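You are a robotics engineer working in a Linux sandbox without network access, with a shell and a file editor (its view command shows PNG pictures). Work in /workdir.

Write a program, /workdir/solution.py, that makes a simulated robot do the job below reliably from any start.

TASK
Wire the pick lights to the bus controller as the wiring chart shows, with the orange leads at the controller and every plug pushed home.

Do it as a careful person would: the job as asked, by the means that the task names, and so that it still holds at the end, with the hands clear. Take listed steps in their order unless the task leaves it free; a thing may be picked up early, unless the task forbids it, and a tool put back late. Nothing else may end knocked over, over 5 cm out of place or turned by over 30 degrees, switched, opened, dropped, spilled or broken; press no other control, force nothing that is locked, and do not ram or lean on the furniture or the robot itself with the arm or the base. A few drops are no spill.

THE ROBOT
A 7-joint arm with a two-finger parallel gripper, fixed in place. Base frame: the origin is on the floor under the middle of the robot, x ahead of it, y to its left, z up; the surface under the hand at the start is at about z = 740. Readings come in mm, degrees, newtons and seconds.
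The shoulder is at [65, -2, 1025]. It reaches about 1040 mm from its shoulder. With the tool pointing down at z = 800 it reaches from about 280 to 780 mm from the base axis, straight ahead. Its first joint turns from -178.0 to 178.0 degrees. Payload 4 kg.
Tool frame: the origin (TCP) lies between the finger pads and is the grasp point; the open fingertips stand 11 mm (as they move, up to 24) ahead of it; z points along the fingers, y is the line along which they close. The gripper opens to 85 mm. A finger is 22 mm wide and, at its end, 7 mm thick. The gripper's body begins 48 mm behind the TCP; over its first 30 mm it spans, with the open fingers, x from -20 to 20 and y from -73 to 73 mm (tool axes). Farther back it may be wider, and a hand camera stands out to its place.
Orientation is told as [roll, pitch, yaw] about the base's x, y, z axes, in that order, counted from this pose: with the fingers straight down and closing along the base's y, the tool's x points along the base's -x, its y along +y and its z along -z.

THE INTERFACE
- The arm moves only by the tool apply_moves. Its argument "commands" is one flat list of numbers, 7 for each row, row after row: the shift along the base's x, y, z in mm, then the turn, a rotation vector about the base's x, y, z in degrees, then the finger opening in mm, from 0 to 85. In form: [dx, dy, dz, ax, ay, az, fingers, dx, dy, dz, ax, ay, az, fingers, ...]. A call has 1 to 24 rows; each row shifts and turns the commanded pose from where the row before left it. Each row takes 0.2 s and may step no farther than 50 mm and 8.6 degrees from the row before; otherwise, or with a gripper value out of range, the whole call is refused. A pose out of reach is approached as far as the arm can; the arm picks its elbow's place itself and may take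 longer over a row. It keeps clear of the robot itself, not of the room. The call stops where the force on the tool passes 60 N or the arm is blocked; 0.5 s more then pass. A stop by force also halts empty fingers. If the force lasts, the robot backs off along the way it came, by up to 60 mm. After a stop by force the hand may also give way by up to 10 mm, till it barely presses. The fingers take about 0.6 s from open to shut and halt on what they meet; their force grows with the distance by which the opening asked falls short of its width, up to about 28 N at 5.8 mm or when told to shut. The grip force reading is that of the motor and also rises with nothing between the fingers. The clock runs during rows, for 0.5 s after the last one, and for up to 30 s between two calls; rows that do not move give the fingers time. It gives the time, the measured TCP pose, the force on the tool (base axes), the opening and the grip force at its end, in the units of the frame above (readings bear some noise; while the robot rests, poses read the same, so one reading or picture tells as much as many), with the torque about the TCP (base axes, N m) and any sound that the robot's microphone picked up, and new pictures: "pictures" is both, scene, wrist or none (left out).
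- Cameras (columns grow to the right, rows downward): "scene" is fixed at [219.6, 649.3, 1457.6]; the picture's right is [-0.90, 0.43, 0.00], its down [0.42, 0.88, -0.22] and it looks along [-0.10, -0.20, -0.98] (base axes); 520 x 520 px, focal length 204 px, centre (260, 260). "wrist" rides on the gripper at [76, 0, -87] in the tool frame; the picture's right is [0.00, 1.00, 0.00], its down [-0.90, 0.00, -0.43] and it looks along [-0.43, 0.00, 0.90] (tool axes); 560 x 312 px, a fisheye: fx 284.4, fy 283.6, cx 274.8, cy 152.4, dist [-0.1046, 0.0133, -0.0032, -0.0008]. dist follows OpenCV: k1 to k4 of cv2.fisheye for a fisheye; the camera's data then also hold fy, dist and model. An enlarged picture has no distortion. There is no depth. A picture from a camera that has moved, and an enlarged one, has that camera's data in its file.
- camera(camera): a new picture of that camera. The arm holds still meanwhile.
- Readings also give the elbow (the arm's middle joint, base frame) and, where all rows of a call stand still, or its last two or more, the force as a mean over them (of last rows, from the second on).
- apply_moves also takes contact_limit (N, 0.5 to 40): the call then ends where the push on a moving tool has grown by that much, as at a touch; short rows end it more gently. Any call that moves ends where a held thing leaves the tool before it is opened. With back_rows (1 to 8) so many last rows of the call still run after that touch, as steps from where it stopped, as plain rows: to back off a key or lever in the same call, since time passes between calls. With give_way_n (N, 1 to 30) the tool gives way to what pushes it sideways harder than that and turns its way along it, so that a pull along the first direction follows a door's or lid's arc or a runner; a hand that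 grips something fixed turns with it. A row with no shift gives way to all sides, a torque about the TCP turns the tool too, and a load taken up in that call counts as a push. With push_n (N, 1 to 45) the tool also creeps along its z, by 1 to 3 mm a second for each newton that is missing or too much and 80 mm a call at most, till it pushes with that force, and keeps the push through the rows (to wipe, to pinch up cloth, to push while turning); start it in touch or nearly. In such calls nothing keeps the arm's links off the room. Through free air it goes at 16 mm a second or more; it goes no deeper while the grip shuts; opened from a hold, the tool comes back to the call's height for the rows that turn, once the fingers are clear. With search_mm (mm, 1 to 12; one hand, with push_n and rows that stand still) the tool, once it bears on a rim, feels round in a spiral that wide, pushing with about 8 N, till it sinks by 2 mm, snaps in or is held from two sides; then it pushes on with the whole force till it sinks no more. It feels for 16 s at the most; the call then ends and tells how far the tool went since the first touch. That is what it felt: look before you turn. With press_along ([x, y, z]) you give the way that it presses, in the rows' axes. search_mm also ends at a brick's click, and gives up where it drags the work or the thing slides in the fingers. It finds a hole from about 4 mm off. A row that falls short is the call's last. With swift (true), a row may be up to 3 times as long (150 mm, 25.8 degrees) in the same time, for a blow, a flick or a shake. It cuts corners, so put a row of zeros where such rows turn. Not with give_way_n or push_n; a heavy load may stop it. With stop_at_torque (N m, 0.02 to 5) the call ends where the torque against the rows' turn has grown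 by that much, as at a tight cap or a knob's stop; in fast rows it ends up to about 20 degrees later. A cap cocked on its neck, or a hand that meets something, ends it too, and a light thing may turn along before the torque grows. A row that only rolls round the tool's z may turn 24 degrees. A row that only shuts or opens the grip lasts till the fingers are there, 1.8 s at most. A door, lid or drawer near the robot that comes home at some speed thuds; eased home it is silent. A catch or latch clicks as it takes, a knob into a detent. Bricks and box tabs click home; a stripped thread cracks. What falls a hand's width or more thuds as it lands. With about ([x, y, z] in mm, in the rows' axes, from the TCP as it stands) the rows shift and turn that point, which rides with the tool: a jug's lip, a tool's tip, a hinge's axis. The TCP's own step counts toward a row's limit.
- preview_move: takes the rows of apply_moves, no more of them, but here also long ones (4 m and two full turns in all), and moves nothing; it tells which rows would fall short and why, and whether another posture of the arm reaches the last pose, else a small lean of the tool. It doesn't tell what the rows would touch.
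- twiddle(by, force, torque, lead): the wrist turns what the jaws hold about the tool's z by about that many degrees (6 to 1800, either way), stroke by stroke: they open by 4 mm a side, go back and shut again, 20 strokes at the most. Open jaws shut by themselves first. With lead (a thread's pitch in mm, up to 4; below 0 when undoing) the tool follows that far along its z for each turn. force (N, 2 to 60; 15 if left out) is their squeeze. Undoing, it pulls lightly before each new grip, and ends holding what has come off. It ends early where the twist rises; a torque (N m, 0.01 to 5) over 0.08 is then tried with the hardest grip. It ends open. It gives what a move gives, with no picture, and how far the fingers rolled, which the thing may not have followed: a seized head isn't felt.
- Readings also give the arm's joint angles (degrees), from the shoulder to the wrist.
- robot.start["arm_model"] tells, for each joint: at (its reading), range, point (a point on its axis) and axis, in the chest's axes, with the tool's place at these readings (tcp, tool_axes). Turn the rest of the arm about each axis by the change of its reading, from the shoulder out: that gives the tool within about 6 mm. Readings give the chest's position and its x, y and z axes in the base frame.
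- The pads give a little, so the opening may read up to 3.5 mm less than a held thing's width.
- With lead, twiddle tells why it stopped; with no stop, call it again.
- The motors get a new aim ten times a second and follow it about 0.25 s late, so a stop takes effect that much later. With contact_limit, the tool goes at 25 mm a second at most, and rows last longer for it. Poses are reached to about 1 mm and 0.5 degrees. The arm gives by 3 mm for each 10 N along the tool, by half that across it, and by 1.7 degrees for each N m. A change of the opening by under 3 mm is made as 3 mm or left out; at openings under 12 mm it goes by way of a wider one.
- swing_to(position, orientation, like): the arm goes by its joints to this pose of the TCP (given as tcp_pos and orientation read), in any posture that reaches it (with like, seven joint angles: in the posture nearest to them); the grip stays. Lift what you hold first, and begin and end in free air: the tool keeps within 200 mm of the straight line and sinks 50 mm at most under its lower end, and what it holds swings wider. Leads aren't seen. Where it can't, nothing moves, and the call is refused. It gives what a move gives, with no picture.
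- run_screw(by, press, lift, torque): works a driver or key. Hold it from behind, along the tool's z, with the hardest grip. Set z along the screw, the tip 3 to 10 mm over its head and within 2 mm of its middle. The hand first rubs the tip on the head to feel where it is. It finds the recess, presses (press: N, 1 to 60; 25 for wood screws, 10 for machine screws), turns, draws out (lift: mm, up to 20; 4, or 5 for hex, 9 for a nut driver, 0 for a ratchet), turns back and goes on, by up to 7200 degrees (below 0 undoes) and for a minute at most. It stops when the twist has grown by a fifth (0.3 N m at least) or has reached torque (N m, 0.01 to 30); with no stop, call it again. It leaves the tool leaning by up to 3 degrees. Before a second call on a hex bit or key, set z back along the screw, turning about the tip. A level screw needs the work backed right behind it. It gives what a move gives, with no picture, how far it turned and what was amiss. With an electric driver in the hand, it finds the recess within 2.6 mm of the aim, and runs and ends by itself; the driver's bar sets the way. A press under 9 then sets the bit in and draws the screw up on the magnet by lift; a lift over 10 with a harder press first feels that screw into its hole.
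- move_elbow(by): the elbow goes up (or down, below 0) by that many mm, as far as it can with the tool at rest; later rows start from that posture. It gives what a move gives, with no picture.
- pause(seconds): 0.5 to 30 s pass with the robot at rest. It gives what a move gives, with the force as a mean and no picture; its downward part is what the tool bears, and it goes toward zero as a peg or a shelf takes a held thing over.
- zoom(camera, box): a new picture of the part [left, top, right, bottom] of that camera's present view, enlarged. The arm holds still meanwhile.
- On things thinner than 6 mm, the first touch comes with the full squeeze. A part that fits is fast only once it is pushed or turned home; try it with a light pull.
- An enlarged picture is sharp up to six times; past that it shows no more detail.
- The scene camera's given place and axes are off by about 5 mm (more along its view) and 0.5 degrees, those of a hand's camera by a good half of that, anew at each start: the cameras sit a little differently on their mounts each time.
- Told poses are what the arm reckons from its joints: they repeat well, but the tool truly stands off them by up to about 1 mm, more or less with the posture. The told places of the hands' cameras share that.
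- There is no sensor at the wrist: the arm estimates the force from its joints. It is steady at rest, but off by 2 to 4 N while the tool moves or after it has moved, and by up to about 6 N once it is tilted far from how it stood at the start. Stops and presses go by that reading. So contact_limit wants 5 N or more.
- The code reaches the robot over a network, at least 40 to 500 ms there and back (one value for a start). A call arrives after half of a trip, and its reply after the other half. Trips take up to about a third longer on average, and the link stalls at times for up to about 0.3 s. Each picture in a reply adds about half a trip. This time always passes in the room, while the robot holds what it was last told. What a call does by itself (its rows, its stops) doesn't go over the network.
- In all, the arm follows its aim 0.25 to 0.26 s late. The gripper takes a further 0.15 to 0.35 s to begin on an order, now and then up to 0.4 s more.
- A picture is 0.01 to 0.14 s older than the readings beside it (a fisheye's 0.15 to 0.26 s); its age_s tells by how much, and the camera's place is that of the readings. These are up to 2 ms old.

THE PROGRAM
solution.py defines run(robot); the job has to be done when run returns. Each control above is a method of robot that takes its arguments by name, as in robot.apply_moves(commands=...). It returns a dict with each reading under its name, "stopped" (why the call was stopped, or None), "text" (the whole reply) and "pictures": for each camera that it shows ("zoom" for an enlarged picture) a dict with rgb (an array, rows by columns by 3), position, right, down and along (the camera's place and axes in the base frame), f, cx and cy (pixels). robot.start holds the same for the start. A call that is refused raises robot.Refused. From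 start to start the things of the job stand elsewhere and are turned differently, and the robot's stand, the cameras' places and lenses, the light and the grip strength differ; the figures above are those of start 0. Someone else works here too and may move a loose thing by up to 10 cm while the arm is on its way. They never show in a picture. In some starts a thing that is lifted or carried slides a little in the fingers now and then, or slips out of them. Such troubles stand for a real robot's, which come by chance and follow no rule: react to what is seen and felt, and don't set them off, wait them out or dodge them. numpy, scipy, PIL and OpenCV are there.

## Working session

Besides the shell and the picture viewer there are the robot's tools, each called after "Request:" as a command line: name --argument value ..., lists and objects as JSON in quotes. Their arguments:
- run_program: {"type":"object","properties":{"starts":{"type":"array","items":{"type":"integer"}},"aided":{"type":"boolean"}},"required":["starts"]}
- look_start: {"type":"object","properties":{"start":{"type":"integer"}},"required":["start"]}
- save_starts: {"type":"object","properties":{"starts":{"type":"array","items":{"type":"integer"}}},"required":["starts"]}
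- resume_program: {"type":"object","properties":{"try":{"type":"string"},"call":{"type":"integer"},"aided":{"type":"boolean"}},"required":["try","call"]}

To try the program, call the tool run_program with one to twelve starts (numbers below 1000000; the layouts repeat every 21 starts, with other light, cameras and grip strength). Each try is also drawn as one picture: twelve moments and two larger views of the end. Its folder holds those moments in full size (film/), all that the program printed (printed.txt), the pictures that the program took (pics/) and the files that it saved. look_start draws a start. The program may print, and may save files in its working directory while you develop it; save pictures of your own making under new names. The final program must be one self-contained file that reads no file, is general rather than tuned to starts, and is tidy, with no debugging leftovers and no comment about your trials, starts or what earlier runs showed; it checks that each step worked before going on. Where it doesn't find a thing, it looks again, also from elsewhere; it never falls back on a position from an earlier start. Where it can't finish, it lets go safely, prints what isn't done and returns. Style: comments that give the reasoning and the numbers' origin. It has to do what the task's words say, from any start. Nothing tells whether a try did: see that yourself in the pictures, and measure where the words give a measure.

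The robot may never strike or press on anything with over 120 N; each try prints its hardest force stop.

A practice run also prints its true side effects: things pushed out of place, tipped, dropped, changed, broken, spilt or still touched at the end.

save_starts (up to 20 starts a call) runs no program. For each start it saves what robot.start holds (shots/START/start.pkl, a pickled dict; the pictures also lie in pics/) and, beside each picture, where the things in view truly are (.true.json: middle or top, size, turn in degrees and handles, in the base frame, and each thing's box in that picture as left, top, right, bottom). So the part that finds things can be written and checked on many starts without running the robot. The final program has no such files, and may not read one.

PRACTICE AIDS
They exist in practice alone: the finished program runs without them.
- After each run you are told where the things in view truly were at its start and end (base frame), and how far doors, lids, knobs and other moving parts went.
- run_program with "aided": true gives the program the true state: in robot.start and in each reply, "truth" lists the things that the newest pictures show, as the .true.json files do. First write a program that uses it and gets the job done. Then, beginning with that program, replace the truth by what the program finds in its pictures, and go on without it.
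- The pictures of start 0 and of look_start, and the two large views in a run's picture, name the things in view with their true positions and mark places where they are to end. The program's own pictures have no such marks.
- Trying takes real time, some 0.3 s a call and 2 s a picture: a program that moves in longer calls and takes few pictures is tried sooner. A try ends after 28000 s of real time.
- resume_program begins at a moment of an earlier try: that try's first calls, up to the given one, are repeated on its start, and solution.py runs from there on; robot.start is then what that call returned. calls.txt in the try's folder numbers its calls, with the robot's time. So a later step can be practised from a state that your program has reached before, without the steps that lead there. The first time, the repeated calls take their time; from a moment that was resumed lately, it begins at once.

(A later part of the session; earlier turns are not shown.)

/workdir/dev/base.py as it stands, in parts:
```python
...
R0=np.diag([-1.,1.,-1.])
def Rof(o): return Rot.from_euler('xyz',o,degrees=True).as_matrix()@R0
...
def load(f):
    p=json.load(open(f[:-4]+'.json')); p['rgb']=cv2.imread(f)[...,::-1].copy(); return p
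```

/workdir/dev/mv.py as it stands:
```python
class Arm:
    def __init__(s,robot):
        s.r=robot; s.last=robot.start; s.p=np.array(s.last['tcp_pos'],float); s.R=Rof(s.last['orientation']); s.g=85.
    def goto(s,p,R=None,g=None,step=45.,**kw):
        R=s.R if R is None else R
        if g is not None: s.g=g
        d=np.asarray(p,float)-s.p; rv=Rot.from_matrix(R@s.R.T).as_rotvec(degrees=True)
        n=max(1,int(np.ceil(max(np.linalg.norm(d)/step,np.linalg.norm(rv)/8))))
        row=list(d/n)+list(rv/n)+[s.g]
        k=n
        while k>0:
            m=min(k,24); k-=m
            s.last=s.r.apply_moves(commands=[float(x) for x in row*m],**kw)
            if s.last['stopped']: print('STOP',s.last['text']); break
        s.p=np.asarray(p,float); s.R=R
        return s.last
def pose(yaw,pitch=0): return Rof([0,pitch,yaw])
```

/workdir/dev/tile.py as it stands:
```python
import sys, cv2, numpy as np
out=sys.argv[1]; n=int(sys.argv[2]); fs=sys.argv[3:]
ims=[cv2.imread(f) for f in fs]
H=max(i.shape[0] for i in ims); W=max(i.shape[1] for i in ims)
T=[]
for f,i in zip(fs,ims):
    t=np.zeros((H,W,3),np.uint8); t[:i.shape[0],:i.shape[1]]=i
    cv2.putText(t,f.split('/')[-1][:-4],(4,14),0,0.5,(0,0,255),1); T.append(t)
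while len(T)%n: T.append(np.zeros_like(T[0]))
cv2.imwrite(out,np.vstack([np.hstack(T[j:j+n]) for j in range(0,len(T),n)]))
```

Request:
resume_program --try "runs/004_start0" --call 24 --aided true

```text
start 0: the program ran to its end; ended at 56 s after 25 calls; force stops 0; side effects: none; picture: runs/005_start0/film.png
truly, at the start (base frame, mm): orange lead middle [22.0, 713.0, 744.0]; orange plug middle [128.0, 762.0, 748.0], turned -82.0 degrees; orange plug middle [138.0, 697.0, 748.0], turned -82.0 degrees; teal lead middle [198.0, 507.0, 744.0]; teal plug middle [281.0, 592.0, 748.0], turned -63.0 degrees; teal plug middle [311.0, 533.0, 748.0], turned -63.0 degrees; teal lead middle [425.0, 142.0, 744.0]; teal plug middle [488.0, 241.0, 748.0], turned -49.0 degrees; teal plug middle [531.0, 191.0, 748.0], turned -49.0 degrees; teal lead middle [354.0, 234.0, 744.0]; teal plug middle [414.0, 334.0, 748.0], turned -47.0 degrees; teal plug middle [459.0, 286.0, 748.0], turned -47.0 degrees; teal lead middle [213.0, 328.0, 744.0]; teal plug middle [298.0, 408.0, 748.0], turned -63.0 degrees; teal plug middle [328.0, 349.0, 748.0], turned -63.0 degrees; orange lead middle [79.0, 513.0, 744.0]
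truly, at the end (base frame, mm): orange lead middle [22.0, 713.0, 744.0]; orange plug middle [128.0, 762.0, 748.0], turned -82.0 degrees; orange plug middle [138.0, 697.0, 748.0], turned -82.0 degrees; teal lead middle [246.0, 488.0, 752.0]; teal plug middle [282.0, 592.0, 748.0], turned -46.0 degrees; teal plug middle [348.0, 556.0, 776.0], turned -45.0 degrees; teal lead middle [425.0, 142.0, 744.0]; teal plug middle [488.0, 241.0, 748.0], turned -49.0 degrees; teal plug middle [531.0, 191.0, 748.0], turned -49.0 degrees; teal lead middle [354.0, 234.0, 744.0]; teal plug middle [414.0, 334.0, 748.0], turned -47.0 degrees; teal plug middle [459.0, 286.0, 748.0], turned -47.0 degrees; teal lead middle [213.0, 328.0, 744.0]; teal plug middle [298.0, 408.0, 748.0], turned -63.0 degrees; teal plug middle [328.0, 349.0, 748.0], turned -63.0 degrees; orange lead middle [79.0, 513.0, 744.0]
 | finger_force: 28.2
time: 36.3 | tcp_pos: [342.6, 550.9, 797.0] | orientation: [-0.4, -18.2, 45.3] | force: [-18.9, -22.0, 4.9] | torque: [-0.23, -0.01, -0.03] | gripper_width: 18.9 | finger_force: 28.2
time: 38.0 | tcp_pos: [342.6, 550.9, 796.9] | orientation: [-0.4, -18.4, 45.3] | force: [-17.6, -19.4, 4.2] | torque: [-0.25, -0.02, -0.02] | gripper_width: 18.9 | finger_force: 27.3
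time: 39.0 | tcp_pos: [342.6, 550.9, 796.9] | orientation: [-0.3, -18.4, 45.2] | force: [-14.8, -16.0, 1.7] | torque: [-0.26, 0.02, 0.0] | gripper_width: 18.9 | finger_force: 27.5
time: 40.1 | tcp_pos: [342.6, 550.9, 796.8] | orientation: [-0.3, -18.5, 45.2] | force: [-13.0, -14.7, 1.0] | torque: [-0.26, 0.02, 0.01] | gripper_width: 18.9 | finger_force: 27.5
time: 41.2 | tcp_pos: [342.6, 550.8, 796.8] | orientation: [-0.2, -18.6, 45.2] | force: [-11.1, -11.3, -0.4] | torque: [-0.26, 0.04, 0.02] | gripper_width: 18.9 | finger_force: 27.6
time: 42.2 | tcp_pos: [342.6, 550.7, 796.7] | orientation: [-0.1, -18.8, 45.2] | force: [-8.6, -8.0, -1.8] | torque: [-0.22, 0.03, 0.04] | gripper_width: 18.9 | finger_force: 27.8
time: 43.3 | tcp_pos: [342.5, 550.6, 796.6] | orientation: [-0.1, -19.0, 45.2] | force: [-6.1, -4.6, -3.1] | torque: [-0.2, 0.01, 0.04] | gripper_width: 18.9 | finger_force: 27.4
time: 44.4 | tcp_pos: [342.4, 550.5, 796.5] | orientation: [0.0, -19.3, 45.1] | force: [-3.5, -1.9, -5.6] | torque: [-0.16, 0.01, 0.06] | gripper_width: 18.9 | finger_force: 27.9
time: 45.5 | tcp_pos: [342.4, 550.5, 796.5] | orientation: [0.0, -19.3, 45.1] | force: [-2.9, -1.6, -7.7] | torque: [-0.19, 0.02, 0.06] | gripper_width: 18.9 | finger_force: 27.5
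time: 46.5 | tcp_pos: [342.3, 550.4, 796.6] | orientation: [0.0, -19.5, 45.0] | force: [0.5, 0.9, -9.7] | torque: [-0.16, -0.03, 0.04] | gripper_width: 18.9 | finger_force: 27.9
time: 47.6 | tcp_pos: [342.2, 550.4, 796.9] | orientation: [0.1, -19.8, 45.0] | force: [2.3, 4.1, -10.8] | torque: [-0.12, -0.06, 0.05] | gripper_width: 18.9 | finger_force: 27.4
time: 49.1 | tcp_pos: [341.0, 550.1, 800.5] | orientation: [0.1, -19.9, 45.0] | force: [0.9, -0.1, 1.4] | torque: [-0.08, 0.16, -0.06] | gripper_width: 32.0 | finger_force: 0.0
time: 50.6 | tcp_pos: [326.7, 535.8, 857.1] | orientation: [0.1, -19.9, 45.1] | force: [0.2, -0.7, 0.8] | torque: [0.15, -0.04, -0.08] | gripper_width: 32.0 | finger_force: 0.0
[{'name': 'teal plug', 'centre': [348.0, 556.0, 776.0], 'size': [19.0, 16.0, 57.0], 'yaw': -45.0, 'tilt': 90, 'foot_top_z': [768.0, 784.0]}]
```

```bash
cd /workdir; head -14 runs/005_start0/printed.txt | cut -c1-330; python3 dev/tile.py v/b.png 3 runs/005_start0/pics/*zoom*.png
```

```text
time: 27.8 | tcp_pos: [338.0, 546.4, 798.3] | orientation: [-0.1, -19.2, 45.1] | force: [-10.0, -10.0, 2.4] | torque: [-0.32, -0.17, -0.04] | gripper_width: 18.9 | finger_force: 27.9
dict_keys(['stopped', 'text', 'time', 'tcp_pos', 'orientation', 'force', 'torque', 'gripper_width', 'finger_force', 'joint angles', 'elbow', "joints allow a turn about the tool's z of", 'chest position', 'chest axes', 'truth', 'pictures', 'arm_model'])
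time: 28.9 | tcp_pos: [338.2, 546.8, 798.3] | orientation: [-0.2, -19.1, 45.1] | force: [-10.5, -12.1, 3.5] | torque: [-0.29, -0.06, -0.04] | gripper_width: 18.9 | finger_force: 28.3
time: 29.9 | tcp_pos: [338.4, 546.8, 798.2] | orientation: [-0.2, -18.9, 45.2] | force: [-12.3, -13.6, 3.9] | torque: [-0.22, -0.01, 0.03] | gripper_width: 18.9 | finger_force: 27.9
time: 31.0 | tcp_pos: [338.8, 547.3, 798.3] | orientation: [-0.2, -18.8, 45.2] | force: [-15.4, -16.8, 5.8] | torque: [-0.08, -0.13, 0.02] | gripper_width: 18.9 | finger_force: 27.6
time: 32.1 | tcp_pos: [341.7, 550.0, 798.0] | orientation: [-0.2, -19.2, 45.2] | force: [-12.2, -13.5, 2.4] | torque: [-0.02, -0.07, 0.01] | gripper_width: 18.9 | finger_force: 27.7 | heard: snap
time: 33.1 | tcp_pos: [341.7, 550.2, 798.1] | orientation: [-0.3, -18.9, 45.2] | force: [-13.9, -16.8, 3.7] | torque: [-0.08, -0.03, 0.0] | gripper_width: 18.9 | finger_force: 27.3
time: 34.2 | tcp_pos: [341.8, 550.3, 798.0] | orientation: [-0.3, -18.7, 45.2] | force: [-15.3, -18.0, 4.2] | torque: [-0.18, 0.03, 0.0] | gripper_width: 18.9 | finger_force: 27.8
time: 35.3 | tcp_pos: [342.1, 550.5, 797.6] | orientation: [-0.3, -18.4, 45.2] | force: [-17.1, -20.5, 3.3] | torque: [-0.16, 0.06, -0.03] | gripper_width: 18.9 | finger_force: 28.2
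time: 36.3 | tcp_pos: [342.6, 550.9, 797.0] | orientation: [-0.4, -18.2, 45.3] | force: [-18.9, -22.0, 4.9] | torque: [-0.23, -0.01, -0.03] | gripper_width: 18.9 | finger_force: 28.2
time: 38.0 | tcp_pos: [342.6, 550.9, 796.9] | orientation: [-0.4, -18.4, 45.3] | force: [-17.6, -19.4, 4.2] | torque: [-0.25, -0.02, -0.02] | gripper_width: 18.9 | finger_force: 27.3
time: 39.0 | tcp_pos: [342.6, 550.9, 796.9] | orientation: [-0.3, -18.4, 45.2] | force: [-14.8, -16.0, 1.7] | torque: [-0.26, 0.02, 0.0] | gripper_width: 18.9 | finger_force: 27.5
time: 40.1 | tcp_pos: [342.6, 550.9, 796.8] | orientation: [-0.3, -18.5, 45.2] | force: [-13.0, -14.7, 1.0] | torque: [-0.26, 0.02, 0.01] | gripper_width: 18.9 | finger_force: 27.5
time: 41.2 | tcp_pos: [342.6, 550.8, 796.8] | orientation: [-0.2, -18.6, 45.2] | force: [-11.1, -11.3, -0.4] | torque: [-0.26, 0.04, 0.02] | gripper_width: 18.9 | finger_force: 27.6
```

View /workdir/v/b.png

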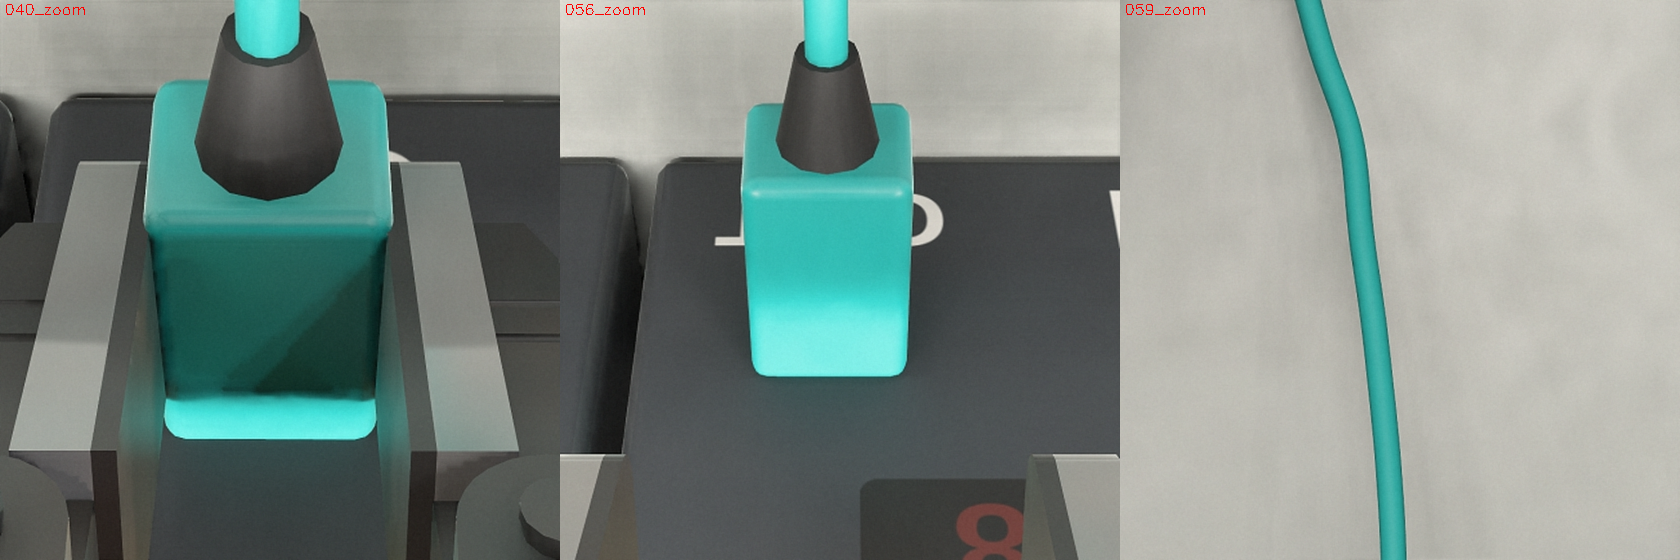

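```bash
cd /workdir; cat > dev/t_col.py <<'E'
import sys; sys.path.insert(0,'dev')
from base import *
def balanced(rgb):
    im=rgb.astype(np.float32)
    s=im[::3,::3].reshape(-1,3); mx=s.max(1); mn=s.min(1)
    ok=(mx>90)&(mx<250)&((mx-mn)<0.27*mx)
    g=np.median(s[ok]/s[ok].mean(1,keepdims=True),0)
    return im/g,g
H=np.zeros((20,72))
zs=set()
for i in range(20):
    p=pickle.load(open(f'shots/{i}/start.pkl','rb'))['pictures']['wrist']
    im,g=balanced(p['rgb']); hsv=cv2.cvtColor(im/255,cv2.COLOR_RGB2HSV)
    m=(hsv[...,1]>0.45)&(hsv[...,2]>0.3); h=hsv[...,0][m]
    out=[]
    for lo,hi in((-15,14),(14,40),(40,70),(100,155),(155,195),(200,250)):
        hh=(h+15)%360-15; k=(hh>lo)&(hh<hi)
        out.append('%4d %5.0f %5.0f %5.0f s%.2f'%(k.sum(),*np.percentile(hh[k],[10,50,90]),np.median(hsv[...,1][m][k])) if k.sum() else '-')
    print(i,np.round(g,2),' |'.join(out))
    for t in json.load(open(f'shots/{i}/pics/000_wrist.true.json'))['things']:
        if 'plug' in t['name']: zs.add((t['centre'][2],t['tilt'],tuple(t['foot_top_z'])))
print(zs)
E
python3 dev/t_col.py
```

```text
0 [1.02 1.01 0.97]  845     2     3     4 s0.71 |1419    26    29    31 s0.58 | 736    48    50    52 s0.65 | 422   130   131   132 s0.57 |2416   178   180   181 s0.55 | 623   218   220   222 s0.64
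1 [1.03 1.01 0.96]   82     2     3     4 s0.66 | 278    25    28    37 s0.49 | 377    48    50    52 s0.63 | 175   129   130   132 s0.53 | 891   178   180   181 s0.59 | 125   218   220   221 s0.55
2 [1.02 1.01 0.97]  495     2     3     4 s0.66 | 714    25    29    34 s0.51 | 435    48    50    52 s0.65 |  70   128   130   132 s0.53 | 649   178   180   181 s0.61 |   7   216   221   221 s0.47
3 [0.97 1.01 1.02]  450     1     3     4 s0.67 |1460    24    27    31 s0.56 |  84    48    49    50 s0.68 |- | 484   178   180   181 s0.62 |-
4 [1.01 1.01 0.98]   73     2     3     5 s0.66 | 523    25    31    35 s0.51 | 473    48    50    52 s0.64 | 133   128   130   132 s0.52 | 664   178   180   181 s0.59 |  30   215   220   222 s0.60
5 [0.98 1.01 1.02]  649     1     3     4 s0.68 | 656    24    29    33 s0.56 | 389    48    49    50 s0.66 | 330   130   131   133 s0.56 | 986   179   180   181 s0.62 | 455   218   221   223 s0.63
6 [0.99 1.01 1.  ]  373     1     3     4 s0.68 |1419    25    28    31 s0.55 | 781    48    50    52 s0.65 | 318   129   130   132 s0.55 |1410   178   180   181 s0.60 | 159   220   221   222 s0.57
7 [1.01 1.02 0.97]  339     2     3     4 s0.67 |1337    26    28    33 s0.52 | 649    48    50    52 s0.66 | 285   129   130   131 s0.55 |1179   178   180   181 s0.59 | 277   220   221   223 s0.61
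8 [1.02 1.01 0.98]  355     1     3     4 s0.64 | 144    24    27    31 s0.54 | 498    48    51    52 s0.63 | 309   130   131   132 s0.55 |1327   179   180   181 s0.60 | 497   217   220   222 s0.60
9 [0.99 1.01 1.  ]   73     1     2     3 s0.66 |1241    27    29    32 s0.50 | 537    49    51    52 s0.65 | 233   130   132   133 s0.54 |1126   178   180   181 s0.61 | 117   219   220   221 s0.56
10 [1.01 1.01 0.98]  848     2     3     4 s0.70 |1464    27    29    31 s0.53 | 803    48    50    52 s0.66 | 379   129   130   132 s0.56 |1397   178   180   181 s0.53 | 442   217   220   222 s0.63
11 [1.01 1.01 0.98]  277     1     2     3 s0.63 | 302    23    28    31 s0.58 | 194    49    50    50 s0.67 | 286   129   130   132 s0.55 |1856   179   180   181 s0.55 | 878   220   221   223 s0.64
12 [1.12 0.99 0.88]  718     2     4     5 s0.67 | 706    25    31    35 s0.51 | 343    41    43    55 s0.51 | 327   128   130   132 s0.55 |1219   177   180   181 s0.56 | 444   218   221   223 s0.62
13 [1.   1.02 0.98]  487     2     3     4 s0.65 | 865    25    29    32 s0.50 | 675    49    50    52 s0.63 | 352   129   130   131 s0.56 |1494   177   180   181 s0.57 | 422   217   220   222 s0.61
14 [1.05 1.01 0.94]  336     1     3     4 s0.61 | 185    24    29    36 s0.51 | 262    48    50    52 s0.66 |- | 490   176   180   181 s0.60 |-
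15 [1.   1.01 0.99]  159     1     3     3 s0.62 | 360    24    30    32 s0.59 | 469    48    50    52 s0.63 |  81   130   131   133 s0.52 | 649   178   180   181 s0.60 |   2   218   220   222 s0.47
16 [1.02 1.01 0.97]  547     2     3     4 s0.64 | 138    24    27    33 s0.56 | 268    49    50    52 s0.62 | 234   130   131   131 s0.53 |1008   178   180   181 s0.59 | 419   217   221   223 s0.60
17 [1.02 1.01 0.97]  627     2     3     4 s0.66 | 524    24    29    38 s0.52 | 786    48    50    52 s0.67 |  76   130   131   132 s0.55 |1639   179   180   181 s0.59 | 565   219   221   223 s0.62
18 [1.02 1.01 0.97]  246     2     3     5 s0.63 | 194    25    28    31 s0.56 | 336    48    50    52 s0.62 | 214   128   130   132 s0.53 |1035   178   180   181 s0.59 | 512   218   220   222 s0.61
19 [1.   1.02 0.98]   79     1     3     4 s0.66 | 502    25    30    32 s0.56 | 418    48    50    53 s0.62 | 192   129   131   132 s0.54 | 698   178   180   181 s0.61 | 281   219   221   223 s0.60
{(748.0, 90, (740.0, 756.0)), (748.0, 89, (740.0, 757.0)), (749.0, 87, (739.0, 758.0))}
```

```bash
cd /workdir; cat > dev/kin.py <<'E'
import sys; sys.path.insert(0,'/workdir/dev')
from base import *
from scipy.optimize import least_squares
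np.set_printoptions(precision=0,suppress=True,linewidth=200)
s=pickle.load(open('/workdir/shots/0/start.pkl','rb')); M=s['arm_model']; C=np.array(s['chest position'])
def fk(q):
    R=np.eye(3); t=np.zeros(3); pts=[]
    for i in range(7):
        p=np.array(M['point'][i]); pts.append(R@p+t+C)
        Ri=Rot.from_rotvec(np.array(M['axis'][i])*np.radians(q[i]-M['at'][i])).as_matrix()
        t=t+R@(p-Ri@p); R=R@Ri
    return R@np.array(M['tcp'])+t+C, R@np.array(M['tool_axes']).T, pts
def ik(p,R,like,w=0.01):
    lo,hi=np.array(M['range']).T
    def f(q):
        a,b,_=fk(q); return np.r_[a-p,5*Rot.from_matrix(b@R.T).as_rotvec(degrees=True),w*(q-like)]
    r=least_squares(f,np.clip(like,lo+1,hi-1),bounds=(lo,hi)); return r.x,np.abs(r.fun[:6]).max()
if __name__=='__main__':
  for p,y in [((165,720,797),45),((165,720,768),80),((165,720,768),10),((342,550,797),45),((540,340,797),45),((530,190,768),41),((530,190,768),85),((300,400,768),27),((300,400,768),80),((380,270,768),60),((380,270,768),0),((300,400,1000),45)]:
    az=np.degrees(np.arctan2(p[1],p[0]-65))
    for like in ([az-30,50,50,70,140,-60,30],[az+30,50,-50,70,-140,-60,-30],[az+30,50,50,70,140,-60,30]):
        q,e=ik(np.array(p),Rof([0,-20,y]),np.array(like,float)); print(p,y,q,round(e,1),fk(q)[2][3],end=' | ')
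    print()
E
python3 dev/kin.py
```

```text
(165, 720, 797) 45 [107.  68.  52.  58. 137. -55. -21.] 0.0 [ -46.  377. 1179.] | (165, 720, 797) 45 [  79.   63.  -21.   56. -139.  -54.  -64.] 0.0 [ 137.  364. 1221.] | (165, 720, 797) 45 [108.  69.  58.  58. 132. -57. -18.] 0.0 [ -56.  379. 1167.] | 
(165, 720, 768) 80 [ 97.  63.  34.  66. 136. -42.  25.] 0.0 [  20.  374. 1214.] | (165, 720, 768) 80 [  68.   64.  -32.   64. -136.  -42.  -28.] 0.0 [ 207.  348. 1211.] | (165, 720, 768) 80 [100.  65.  43.  66. 126. -46.  29.] 0.0 [  -3.  378. 1199.] | 
(165, 720, 768) 10 [104.  78.  60.  36. 140. -74. -67.] 0.0 [ -28.  404. 1104.] | (165, 720, 768) 10 [  85.   74.  -20.   34. -139.  -74.  -92.] 0.0 [ 101.  402. 1143.] | (165, 720, 768) 10 [104.  79.  63.  36. 137. -75. -66.] 0.0 [ -32.  404. 1099.] | 
(342, 550, 797) 45 [ 90.  51.  40.  92. 134. -32.  15.] 0.0 [  69.  331. 1285.] | (342, 550, 797) 45 [  56.   48.  -17.   90. -139.  -30.  -55.] 0.0 [ 237.  254. 1309.] | (342, 550, 797) 45 [ 94.  55.  49.  92. 123. -38.  22.] 0.0 [  42.  345. 1265.] | 
(540, 340, 797) 45 [ 45.  44.  18.  99. 138. -25.  48.] 0.0 [ 272.  201. 1327.] | (540, 340, 797) 45 [  13.   48.  -32.   97. -133.  -26.  -27.] 0.0 [ 363.   66. 1309.] | (540, 340, 797) 45 [ 55.  47.  35.  99. 120. -33.  62.] 0.0 [ 243.  249. 1310.] | 
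(530, 190, 768) 41 [ 13.  41.  -6. 114. 149.  -8.  54.] 0.0 [ 330.   56. 1342.] | (530, 190, 768) 41 [  -0.   44.  -25.  113. -128.  -11.  -25.] 0.0 [ 351.   -6. 1329.] | (530, 190, 768) 41 [ 49.  49.  47. 115.  93. -41.  99.] 0.0 [ 279.  236. 1295.] | 
(530, 190, 768) 85 [  5.  46.  -9. 102. 153. -30.  97.] 0.0 [ 359.   19. 1320.] | (530, 190, 768) 85 [ -24.   64.  -61.  101. -125.  -41.   29.] 0.0 [ 400. -161. 1214.] | (530, 190, 768) 85 [ 21.  46.  17. 102. 127. -41. 119.] 0.0 [ 343.  105. 1317.] | 
(300, 400, 768) 27 [ 91.  43.  34. 120. 123. -12.  14.] 0.0 [  59.  290. 1330.] | (300, 400, 768) 27 [  79.   40.   16.  120. -158.   -7.  -63.] 0.0 [ 117.  264. 1347.] | (300, 400, 768) 27 [100.  48.  49. 120. 105. -22.  30.] 0.0 [  10.  313. 1302.] | 
(300, 400, 768) 80 [ 44.  40. -13. 121. 156.  -2.  51.] 0.0 [ 256.  181. 1350.] | (300, 400, 768) 80 [  40.   40.  -19.  121. -129.   -3.  -23.] 0.0 [ 272.  169. 1346.] | (300, 400, 768) 80 [ 90.  51.  56. 123.  87. -49. 109.] 0.0 [  65.  331. 1284.] | 
(380, 270, 768) 60 [ 21.  38. -17. 130. 163.   5.  44.] 0.0 [ 301.   87. 1358.] | (380, 270, 768) 60 [  28.   37.   -8.  130. -137.    6.  -17.] 0.0 [ 284.  112. 1363.] | (380, 270, 768) 60 [ 77.  54.  65. 132.  82. -57. 116.] 0.0 [ 148.  334. 1265.] | 
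(380, 270, 768) 0 [ 77.  42.  36. 127. 119.  -9.   9.] 0.0 [ 128.  274. 1337.] | (380, 270, 768) 0 [  69.   39.   23.  127. -166.   -4.  -66.] 0.0 [ 162.  245. 1351.] | (380, 270, 768) 0 [ 89.  49.  55. 127.  99. -23.  26.] 0.0 [  74.  322. 1296.] | 
(300, 400, 1000) 45 [ 93.  13.  37. 107. 175. -43. -10.] 0.0 [  61.   99. 1434.] | (300, 400, 1000) 45 [  41.   14.  -27.  105. -161.  -45.  -33.] 0.0 [ 137.   60. 1434.] | (300, 400, 1000) 45 [119.  25.  79. 107. 148. -50.  16.] 0.0 [ -22.  167. 1403.] | 
```

```bash
cd /workdir; cat dev/base.py dev/mv.py > solution.py; cat >> solution.py <<'E'
def run(robot):
    a=Arm(robot); a.g=30
    seq=[((300,400),45),((300,400),80),((300,400),10),((165,700),45),((165,700),80),((165,700),10),((342,540),45),((540,330),45),((530,190),10),((530,190),85),((380,270),60),((380,270),0),((342,540),45),((530,190),85),((165,700),45)]
    def tour():
        for xy,y in seq:
            r=a.goto([*xy,880],pose(y,-20))
            e=np.linalg.norm(np.array(r['tcp_pos'])-a.p); er=Rot.from_matrix(Rof(r['orientation'])@a.R.T).magnitude()*57.3
            print(xy,y,'t',r['time'],'err %.1f %.1f'%(e,er),np.round(r['joint angles']).astype(int).tolist(),r['stopped'],r['force'])
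            a.p=np.array(r['tcp_pos']); a.R=Rof(r['orientation'])
    tour()
    r=robot.swing_to(position=[300,400,1000],orientation=[0,-20,45],like=[100,45,50,110,120,-40,30]); print(r['text'])
    a.p=np.array(r['tcp_pos']); a.R=Rof(r['orientation'])
    tour()
    r=robot.preview_move(commands=[0,200,0,0,0,0,30]); print(r['text'], r.keys())
    r=robot.preview_move(commands=[0,-20,0,0,0,0,30]); print(r['text'], r.keys())
E
```

```text
(no output)
```

Request:
run_program --starts '[0]'

```text
start 0: the program crashed; ended at 38 s after 16 calls; force stops 0; side effects: none; picture: runs/006_start0/film.png
truly, at the start (base frame, mm): orange lead middle [22.0, 713.0, 744.0]; orange plug middle [128.0, 762.0, 748.0], turned -82.0 degrees; orange plug middle [138.0, 697.0, 748.0], turned -82.0 degrees; teal lead middle [198.0, 507.0, 744.0]; teal plug middle [281.0, 592.0, 748.0], turned -63.0 degrees; teal plug middle [311.0, 533.0, 748.0], turned -63.0 degrees; teal lead middle [425.0, 142.0, 744.0]; teal plug middle [488.0, 241.0, 748.0], turned -49.0 degrees; teal plug middle [531.0, 191.0, 748.0], turned -49.0 degrees; teal lead middle [354.0, 234.0, 744.0]; teal plug middle [414.0, 334.0, 748.0], turned -47.0 degrees; teal plug middle [459.0, 286.0, 748.0], turned -47.0 degrees; teal lead middle [213.0, 328.0, 744.0]; teal plug middle [298.0, 408.0, 748.0], turned -63.0 degrees; teal plug middle [328.0, 349.0, 748.0], turned -63.0 degrees; orange lead middle [79.0, 513.0, 744.0]
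truly, at the end (base frame, mm): orange lead middle [22.0, 713.0, 744.0]; orange plug middle [128.0, 762.0, 748.0], turned -82.0 degrees; orange plug middle [138.0, 697.0, 748.0], turned -82.0 degrees; teal lead middle [198.0, 507.0, 744.0]; teal plug middle [281.0, 592.0, 748.0], turned -63.0 degrees; teal plug middle [311.0, 533.0, 748.0], turned -63.0 degrees; teal lead middle [425.0, 142.0, 744.0]; teal plug middle [488.0, 241.0, 748.0], turned -49.0 degrees; teal plug middle [531.0, 191.0, 748.0], turned -49.0 degrees; teal lead middle [354.0, 234.0, 744.0]; teal plug middle [414.0, 334.0, 748.0], turned -47.0 degrees; teal plug middle [459.0, 286.0, 748.0], turned -47.0 degrees; teal lead middle [213.0, 328.0, 744.0]; teal plug middle [298.0, 408.0, 748.0], turned -63.0 degrees; teal plug middle [328.0, 349.0, 748.0], turned -63.0 degrees; orange lead middle [79.0, 513.0, 744.0]
(300, 400) 45 t 2.1 err 0.9 0.2 [58, 23, -6, 117, 23, 22, 141] None [-0.2, 0.0, 0.6]
(300, 400) 80 t 4.0 err 1.3 0.2 [21, 31, -44, 116, 32, 26, 176] None [-1.4, -0.3, 0.5]
(300, 400) 10 t 6.7 err 0.2 0.2 [69, 27, -2, 110, 32, 37, 95] None [-0.4, 0.1, 0.3]
(165, 700) 45 t 9.1 err 0.9 0.4 [80, 54, -17, 58, 32, 59, 122] None [0.2, -0.7, 2.1]
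(165, 700) 80 t 11.0 err 1.6 0.5 [67, 53, -32, 65, 34, 50, 158] None [-1.3, -0.4, 1.0]
(165, 700) 10 t 13.8 err 1.2 0.6 [88, 62, -7, 38, 26, 78, 94] None [-0.1, -0.8, 1.4]
(342, 540) 45 t 16.1 err 0.5 0.5 [54, 39, -20, 89, 34, 39, 133] None [-1.3, -0.3, 0.7]
(540, 330) 45 t 18.3 err 0.9 0.3 [8, 41, -38, 94, 36, 36, 164] None [-1.5, 1.5, 1.2]
(530, 190) 10 t 20.2 err 0.7 0.4 [9, 29, -22, 109, 35, 29, 134] None [-0.4, 0.0, 2.2]
(530, 190) 85 t 23.6 err 0.6 12.7 [-25, 89, -115, 101, 86, 94, 175] None [-0.1, -0.8, 0.6]
(380, 270) 60 t 25.4 err 1.0 0.3 [-17, 57, -90, 124, 77, 59, 132] None [-1.4, 0.0, 2.2]
(380, 270) 0 t 27.9 err 1.5 0.2 [4, 44, -73, 119, 72, 65, 66] None [-0.2, -0.7, 1.1]
(342, 540) 45 t 30.2 err 1.2 0.4 [31, 61, -73, 87, 78, 70, 109] None [0.2, 0.2, -0.3]
(530, 190) 85 t 33.9 err 53.8 6.1 [-15, 96, -124, 101, 91, 104, 175] None [-0.7, -0.3, 2.1]
(165, 700) 45 t 37.4 err 1.0 0.2 [64, 80, -96, 57, 104, 95, 106] None [0.4, 0.6, 1.7]
Traceback (most recent call last):
  File "solution.py", line 60, in run
    r=robot.swing_to(position=[300,400,1000],orientation=[0,-20,45],like=[100,45,50,110,120,-40,30]); print(r['text'])
Refused: it found no way there; nothing moved
```

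```bash
cd /workdir; cat dev/base.py dev/mv.py > solution.py; cat >> solution.py <<'E'
def run(robot):
    a=Arm(robot); a.g=30
    seq=[((300,400),45),((300,400),80),((300,400),10),((165,700),45),((165,700),80),((165,700),10),((342,540),45),((540,330),45),((530,190),10),((530,190),85),((380,270),60),((380,270),0),((342,540),45),((530,190),85),((165,700),45)]
    def sync(r): a.p=np.array(r['tcp_pos']); a.R=Rof(r['orientation'])
    def go(p,y,pi=-20):
        r=a.goto(p,pose(y,pi))
        e=np.linalg.norm(np.array(r['tcp_pos'])-a.p); er=Rot.from_matrix(Rof(r['orientation'])@a.R.T).magnitude()*57.3
        print(p,y,'t',r['time'],'err %.1f %.1f'%(e,er),np.round(r['joint angles']).astype(int).tolist(),r['stopped'],r['force']); sync(r)
    def sw(p,o,like):
        try:
            r=robot.swing_to(position=p,orientation=o,like=like); print('swing',r['time'],r['tcp_pos'],r['orientation'],r['joint angles'],r['force']); sync(r); return True
        except robot.Refused as e: print('refused',e)
    if not sw([212,408,1031],[0,0,0],[100,30,50,90,140,-70,-40]):
        go([250,420,1000],45,-38)
        sw([250,420,1000],[0,-38,45],[100,30,50,120,110,-30,30])
    for xy,y in seq: go([*xy,880],y)
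    go([300,400,1100],45,0); go([300,400,1100],45,-50); go([300,400,1100],45,10); go([300,400,880],45,-20)
    r=robot.preview_move(commands=[0,500,0,0,0,0,30]); print(r['text'], r.keys())
    r=robot.preview_move(commands=[0,-20,0,0,0,0,30]); print(r['text'], r.keys())
E
```

```text
(no output)
```

Request:
run_program --starts '[0]'

```text
start 0: the program ran to its end; ended at 57 s after 24 calls; force stops 0; side effects: none; picture: runs/007_start0/film.png
truly, at the start (base frame, mm): orange lead middle [22.0, 713.0, 744.0]; orange plug middle [128.0, 762.0, 748.0], turned -82.0 degrees; orange plug middle [138.0, 697.0, 748.0], turned -82.0 degrees; teal lead middle [198.0, 507.0, 744.0]; teal plug middle [281.0, 592.0, 748.0], turned -63.0 degrees; teal plug middle [311.0, 533.0, 748.0], turned -63.0 degrees; teal lead middle [425.0, 142.0, 744.0]; teal plug middle [488.0, 241.0, 748.0], turned -49.0 degrees; teal plug middle [531.0, 191.0, 748.0], turned -49.0 degrees; teal lead middle [354.0, 234.0, 744.0]; teal plug middle [414.0, 334.0, 748.0], turned -47.0 degrees; teal plug middle [459.0, 286.0, 748.0], turned -47.0 degrees; teal lead middle [213.0, 328.0, 744.0]; teal plug middle [298.0, 408.0, 748.0], turned -63.0 degrees; teal plug middle [328.0, 349.0, 748.0], turned -63.0 degrees; orange lead middle [79.0, 513.0, 744.0]
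truly, at the end (base frame, mm): orange lead middle [22.0, 713.0, 744.0]; orange plug middle [128.0, 762.0, 748.0], turned -82.0 degrees; orange plug middle [138.0, 697.0, 748.0], turned -82.0 degrees; teal lead middle [198.0, 507.0, 744.0]; teal plug middle [281.0, 592.0, 748.0], turned -63.0 degrees; teal plug middle [311.0, 533.0, 748.0], turned -63.0 degrees; teal lead middle [425.0, 142.0, 744.0]; teal plug middle [488.0, 241.0, 748.0], turned -49.0 degrees; teal plug middle [531.0, 191.0, 748.0], turned -49.0 degrees; teal lead middle [354.0, 234.0, 744.0]; teal plug middle [414.0, 334.0, 748.0], turned -47.0 degrees; teal plug middle [459.0, 286.0, 748.0], turned -47.0 degrees; teal lead middle [213.0, 328.0, 744.0]; teal plug middle [298.0, 408.0, 748.0], turned -63.0 degrees; teal plug middle [328.0, 349.0, 748.0], turned -63.0 degrees; orange lead middle [79.0, 513.0, 744.0]
refused it found no way there; nothing moved
[250, 420, 1000] 45 t 2.8 err 1.0 0.3 [76, 6, -3, 122, 50, 27, 105] None [-1.1, -1.1, 0.4]
refused it found no way there; nothing moved
[300, 400, 880] 45 t 4.6 err 0.8 0.2 [53, 24, -12, 117, 29, 24, 136] None [-2.3, -0.2, -0.4]
[300, 400, 880] 80 t 6.7 err 1.0 0.3 [20, 31, -46, 116, 35, 26, 172] None [-0.7, -0.9, 0.1]
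[300, 400, 880] 10 t 9.3 err 0.8 0.5 [66, 27, -6, 110, 34, 38, 93] None [-0.2, 0.0, 1.8]
[165, 700, 880] 45 t 12.6 err 1.4 0.3 [79, 54, -19, 58, 35, 59, 121] None [-0.2, -0.1, 0.8]
[165, 700, 880] 80 t 15.2 err 2.0 0.4 [67, 53, -33, 65, 37, 51, 156] None [0.9, -0.4, 1.6]
[165, 700, 880] 10 t 17.8 err 1.1 0.3 [87, 62, -11, 39, 30, 78, 93] None [0.1, 0.2, 1.5]
[342, 540, 880] 45 t 20.7 err 1.6 0.2 [52, 40, -22, 88, 35, 40, 132] None [-0.3, -1.7, 0.7]
[540, 330, 880] 45 t 23.7 err 1.1 0.2 [8, 41, -39, 94, 37, 37, 163] None [-0.5, 1.2, 0.9]
[530, 190, 880] 10 t 26.3 err 0.5 0.2 [8, 29, -23, 109, 36, 29, 133] None [-0.1, 1.4, 0.6]
[530, 190, 880] 85 t 29.7 err 2.2 13.5 [-26, 87, -112, 101, 85, 91, 175] None [-0.3, -0.2, 2.1]
[380, 270, 880] 60 t 31.3 err 0.6 0.4 [-17, 58, -91, 123, 77, 60, 132] None [1.1, -0.4, 0.7]
[380, 270, 880] 0 t 33.9 err 0.5 0.3 [4, 44, -74, 120, 73, 66, 65] None [-0.1, 0.2, 1.8]
[342, 540, 880] 45 t 36.9 err 2.1 0.2 [30, 61, -74, 88, 78, 70, 109] None [-1.6, 0.1, 1.6]
[530, 190, 880] 85 t 41.4 err 56.6 5.8 [-16, 94, -121, 101, 90, 102, 175] None [0.1, 0.4, 1.6]
[165, 700, 880] 45 t 45.6 err 2.9 0.2 [64, 80, -97, 57, 105, 96, 106] None [-0.5, -1.0, 1.7]
[300, 400, 1100] 45 t 49.0 err 2.3 0.3 [22, 45, -90, 69, 47, 104, 129] None [0.8, 0.6, 1.9]
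[300, 400, 1100] 45 t 51.3 err 1.1 0.2 [-10, 27, -108, 121, 81, 59, 90] None [-1.4, -0.8, -0.1]
[300, 400, 1100] 45 t 53.8 err 0.5 0.3 [28, 47, -81, 57, 41, 112, 134] None [0.1, -0.9, 3.1]
[300, 400, 880] 45 t 55.8 err 0.6 0.1 [16, 48, -75, 116, 76, 58, 96] None [-0.1, 0.1, 1.8]
would fall short: row 1 (row 1: joint 4 at its end (1 is at the shoulder); short by 122.0 mm and 0.0 degrees; no clear posture reaches the last pose from here) dict_keys(['stopped', 'text', 'would fall short', 'pictures'])
every row is in reach dict_keys(['stopped', 'text', 'every row is in reach', 'pictures'])
```

```bash
cd /workdir; cat dev/base.py dev/mv.py > solution.py; cat >> solution.py <<'E'
def run(robot):
    M=robot.start['arm_model']; C=np.array(robot.start['chest position'])
    def fk(q):
        R=np.eye(3); t=np.zeros(3)
        for i in range(7):
            p=np.array(M['point'][i])
            Ri=Rot.from_rotvec(np.array(M['axis'][i])*np.radians(q[i]-M['at'][i])).as_matrix()
            t=t+R@(p-Ri@p); R=R@Ri
        return R@np.array(M['tcp'])+t+C, R@np.array(M['tool_axes']).T
    def sw(q):
        p,R=fk(q); o=Rot.from_matrix(R@R0.T).as_euler('xyz',degrees=True)
        assert p[2]>900,p
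        try:
            r=robot.swing_to(position=p.tolist(),orientation=o.tolist(),like=[float(x) for x in q]); print(q,'swing',r['time'],np.round(p),np.round(np.array(r['tcp_pos'])-p,1),r['joint angles'],r['force']); return True
        except robot.Refused as e: print(q,np.round(p),'refused',e)
    for q in ([67,5,0,110,0,40,110],[67,5,0,115,0,5,110],[67,5,0,115,60,5,50],[67,5,0,115,130,5,-10],[67,5,0,115,130,-20,-10],[67,5,0,115,140,-45,-10],[90,20,45,105,140,-45,10],[100,25,60,100,130,-50,30],[100,25,60,100,130,-50,-90],[100,25,60,100,130,-50,130],[67,5,0,110,0,40,110],[67,5,0,110,0,40,-150],[100,25,60,100,-50,50,-150]): sw(q)
E
```

```text
(no output)
```

Request:
run_program --starts '[0]'

```text
start 0: the program ran to its end; ended at 55 s after 13 calls; force stops 0; side effects: none; picture: runs/008_start0/film.png
truly, at the start (base frame, mm): orange lead middle [22.0, 713.0, 744.0]; orange plug middle [128.0, 762.0, 748.0], turned -82.0 degrees; orange plug middle [138.0, 697.0, 748.0], turned -82.0 degrees; teal lead middle [198.0, 507.0, 744.0]; teal plug middle [281.0, 592.0, 748.0], turned -63.0 degrees; teal plug middle [311.0, 533.0, 748.0], turned -63.0 degrees; teal lead middle [425.0, 142.0, 744.0]; teal plug middle [488.0, 241.0, 748.0], turned -49.0 degrees; teal plug middle [531.0, 191.0, 748.0], turned -49.0 degrees; teal lead middle [354.0, 234.0, 744.0]; teal plug middle [414.0, 334.0, 748.0], turned -47.0 degrees; teal plug middle [459.0, 286.0, 748.0], turned -47.0 degrees; teal lead middle [213.0, 328.0, 744.0]; teal plug middle [298.0, 408.0, 748.0], turned -63.0 degrees; teal plug middle [328.0, 349.0, 748.0], turned -63.0 degrees; orange lead middle [79.0, 513.0, 744.0]
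truly, at the end (base frame, mm): orange lead middle [22.0, 713.0, 744.0]; orange plug middle [128.0, 762.0, 748.0], turned -82.0 degrees; orange plug middle [138.0, 697.0, 748.0], turned -82.0 degrees; teal lead middle [198.0, 507.0, 744.0]; teal plug middle [281.0, 592.0, 748.0], turned -63.0 degrees; teal plug middle [311.0, 533.0, 748.0], turned -63.0 degrees; teal plug middle [488.0, 241.0, 748.0], turned -49.0 degrees; teal plug middle [531.0, 191.0, 748.0], turned -49.0 degrees; teal lead middle [354.0, 234.0, 744.0]; teal plug middle [414.0, 334.0, 748.0], turned -47.0 degrees; teal plug middle [459.0, 286.0, 748.0], turned -47.0 degrees; teal lead middle [213.0, 328.0, 744.0]; teal plug middle [298.0, 408.0, 748.0], turned -63.0 degrees; teal plug middle [328.0, 349.0, 748.0], turned -63.0 degrees; orange lead middle [79.0, 513.0, 744.0]; orange plug middle [147.0, 608.0, 748.0], turned -52.0 degrees
[67, 5, 0, 110, 0, 40, 110] swing 2.6 [ 235.  417. 1031.] [-0.4  0.2  0.3] [64.5, 5.0, -2.9, 110.1, 0.5, 39.8, 109.4] [-0.1, 0.5, 1.2]
[67, 5, 0, 115, 0, 5, 110] swing 5.5 [ 278.  518. 1109.] [-0.4 -0.1  0.3] [64.9, 5.0, -2.4, 114.7, 4.4, 5.5, 105.5] [-1.7, 0.1, -0.9]
[67, 5, 0, 115, 60, 5, 50] swing 9.6 [ 302.  515. 1121.] [0.4 0.4 0.1] [68.5, 5.0, 1.9, 114.9, 53.1, 4.5, 57.1] [-0.9, 0.3, 0.8]
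[67, 5, 0, 115, 130, 5, -10] swing 14.3 [ 306.  530. 1147.] [-0.3 -0.   0.2] [67.8, 4.9, 0.7, 114.8, 123.9, 4.7, -4.0] [-2.1, -0.7, -0.8]
[67, 5, 0, 115, 130, -20, -10] swing 16.6 [ 190.  517. 1082.] [-0.6 -0.3 -0.2] [69.1, 4.8, 2.0, 115.2, 129.9, -19.9, -10.2] [-0.3, 0.1, 1.1]
[67, 5, 0, 115, 140, -45, -10] swing 19.0 [  91.  437. 1032.] [ 0.2 -0.4 -0.1] [67.9, 5.0, 1.1, 115.0, 139.8, -45.3, -9.8] [-0.8, 0.5, 1.0]
[90, 20, 45, 105, 140, -45, 10] swing 22.1 [297. 456. 987.] [ 0.4 -0.3  0.2] [89.1, 19.7, 43.9, 105.2, 140.1, -44.6, 10.2] [-2.1, 0.1, 2.1]
[100, 25, 60, 100, 130, -50, 30] [ 307.  496. 1017.] refused it found no way there; nothing moved
[100, 25, 60, 100, 130, -50, -90] [ 307.  497. 1017.] refused it found no way there; nothing moved
[100, 25, 60, 100, 130, -50, 130] swing 29.8 [ 307.  496. 1017.] [-0.1  0.2  0. ] [97.6, 23.6, 55.6, 99.9, 132.8, -48.2, 127.6] [-0.7, -0.1, 1.3]
[67, 5, 0, 110, 0, 40, 110] swing 37.5 [ 235.  417. 1031.] [ 0.3 -0.   0.1] [66.1, 4.9, -0.9, 110.1, 0.0, 39.7, 109.9] [0.5, 0.1, 0.5]
[67, 5, 0, 110, 0, 40, -150] swing 51.6 [ 235.  417. 1031.] [0.3 0.1 0.1] [67.4, 4.9, 0.6, 110.1, -0.3, 39.9, -149.8] [0.2, 0.5, 1.0]
[100, 25, 60, 100, -50, 50, -150] swing 55.2 [ 307.  497. 1017.] [0.  0.5 0.2] [98.8, 24.4, 58.0, 99.8, -48.7, 49.4, -150.9] [-0.2, -1.2, 0.7]
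```

```bash
cd /workdir; cat dev/base.py dev/mv.py > solution.py; cat >> solution.py <<'E'
def run(robot):
    M=robot.start['arm_model']; C=np.array(robot.start['chest position'])
    a=Arm(robot); a.g=30
    def sync(r): a.p=np.array(r['tcp_pos']); a.R=Rof(r['orientation'])
    def fk(q):
        R=np.eye(3); t=np.zeros(3)
        for i in range(7):
            p=np.array(M['point'][i])
            Ri=Rot.from_rotvec(np.array(M['axis'][i])*np.radians(q[i]-M['at'][i])).as_matrix()
            t=t+R@(p-Ri@p); R=R@Ri
        return R@np.array(M['tcp'])+t+C, R@np.array(M['tool_axes']).T
    def sw(q):
        p,R=fk(q); o=Rot.from_matrix(R@R0.T).as_euler('xyz',degrees=True)
        assert p[2]>800,p
        try:
            r=robot.swing_to(position=p.tolist(),orientation=o.tolist(),like=[float(x) for x in q]); print(q,'swing',r['time'],np.round(p),r['joint angles']); sync(r); return True
        except robot.Refused as e: print(q,np.round(p),'refused',e)
    def go(p,y,pi=-20):
        r=a.goto(p,pose(y,pi))
        e=np.linalg.norm(np.array(r['tcp_pos'])-a.p); er=Rot.from_matrix(Rof(r['orientation'])@a.R.T).magnitude()*57.3
        print(p,y,'t',r['time'],'err %.1f %.1f'%(e,er),np.round(r['joint angles']).astype(int).tolist(),r['stopped']); sync(r)
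    for q in ([100,25,60,100,130,-50,30],[100,25,60,100,130,-50,30],[100,25,60,100,130,-50,31],[100,25,60,100,130,-50,60],[100,25,60,100,130,-50,30],[100,25,60,100,130,-40,30],[100,25,60,100,130,-50,30],[100,25,60,100,130,-60,30],[100,25,60,100,130,-50,0],[100,25,60,100,130,-50,-30],[90,20,45,105,140,-45,10]): sw(q)
    seq=[((300,400),45),((300,400),80),((300,400),10),((165,700),45),((165,700),80),((165,700),10),((342,540),45),((540,330),45),((530,190),10),((530,190),85),((380,270),60),((380,270),0),((342,540),45),((530,190),85),((165,700),45)]
    for xy,y in seq: go([*xy,880],y)
    go([300,400,1100],45,0); go([300,400,1100],45,-50); go([300,400,1100],45,10); go([300,400,880],45,-20)
E
```

```text
(no output)
```

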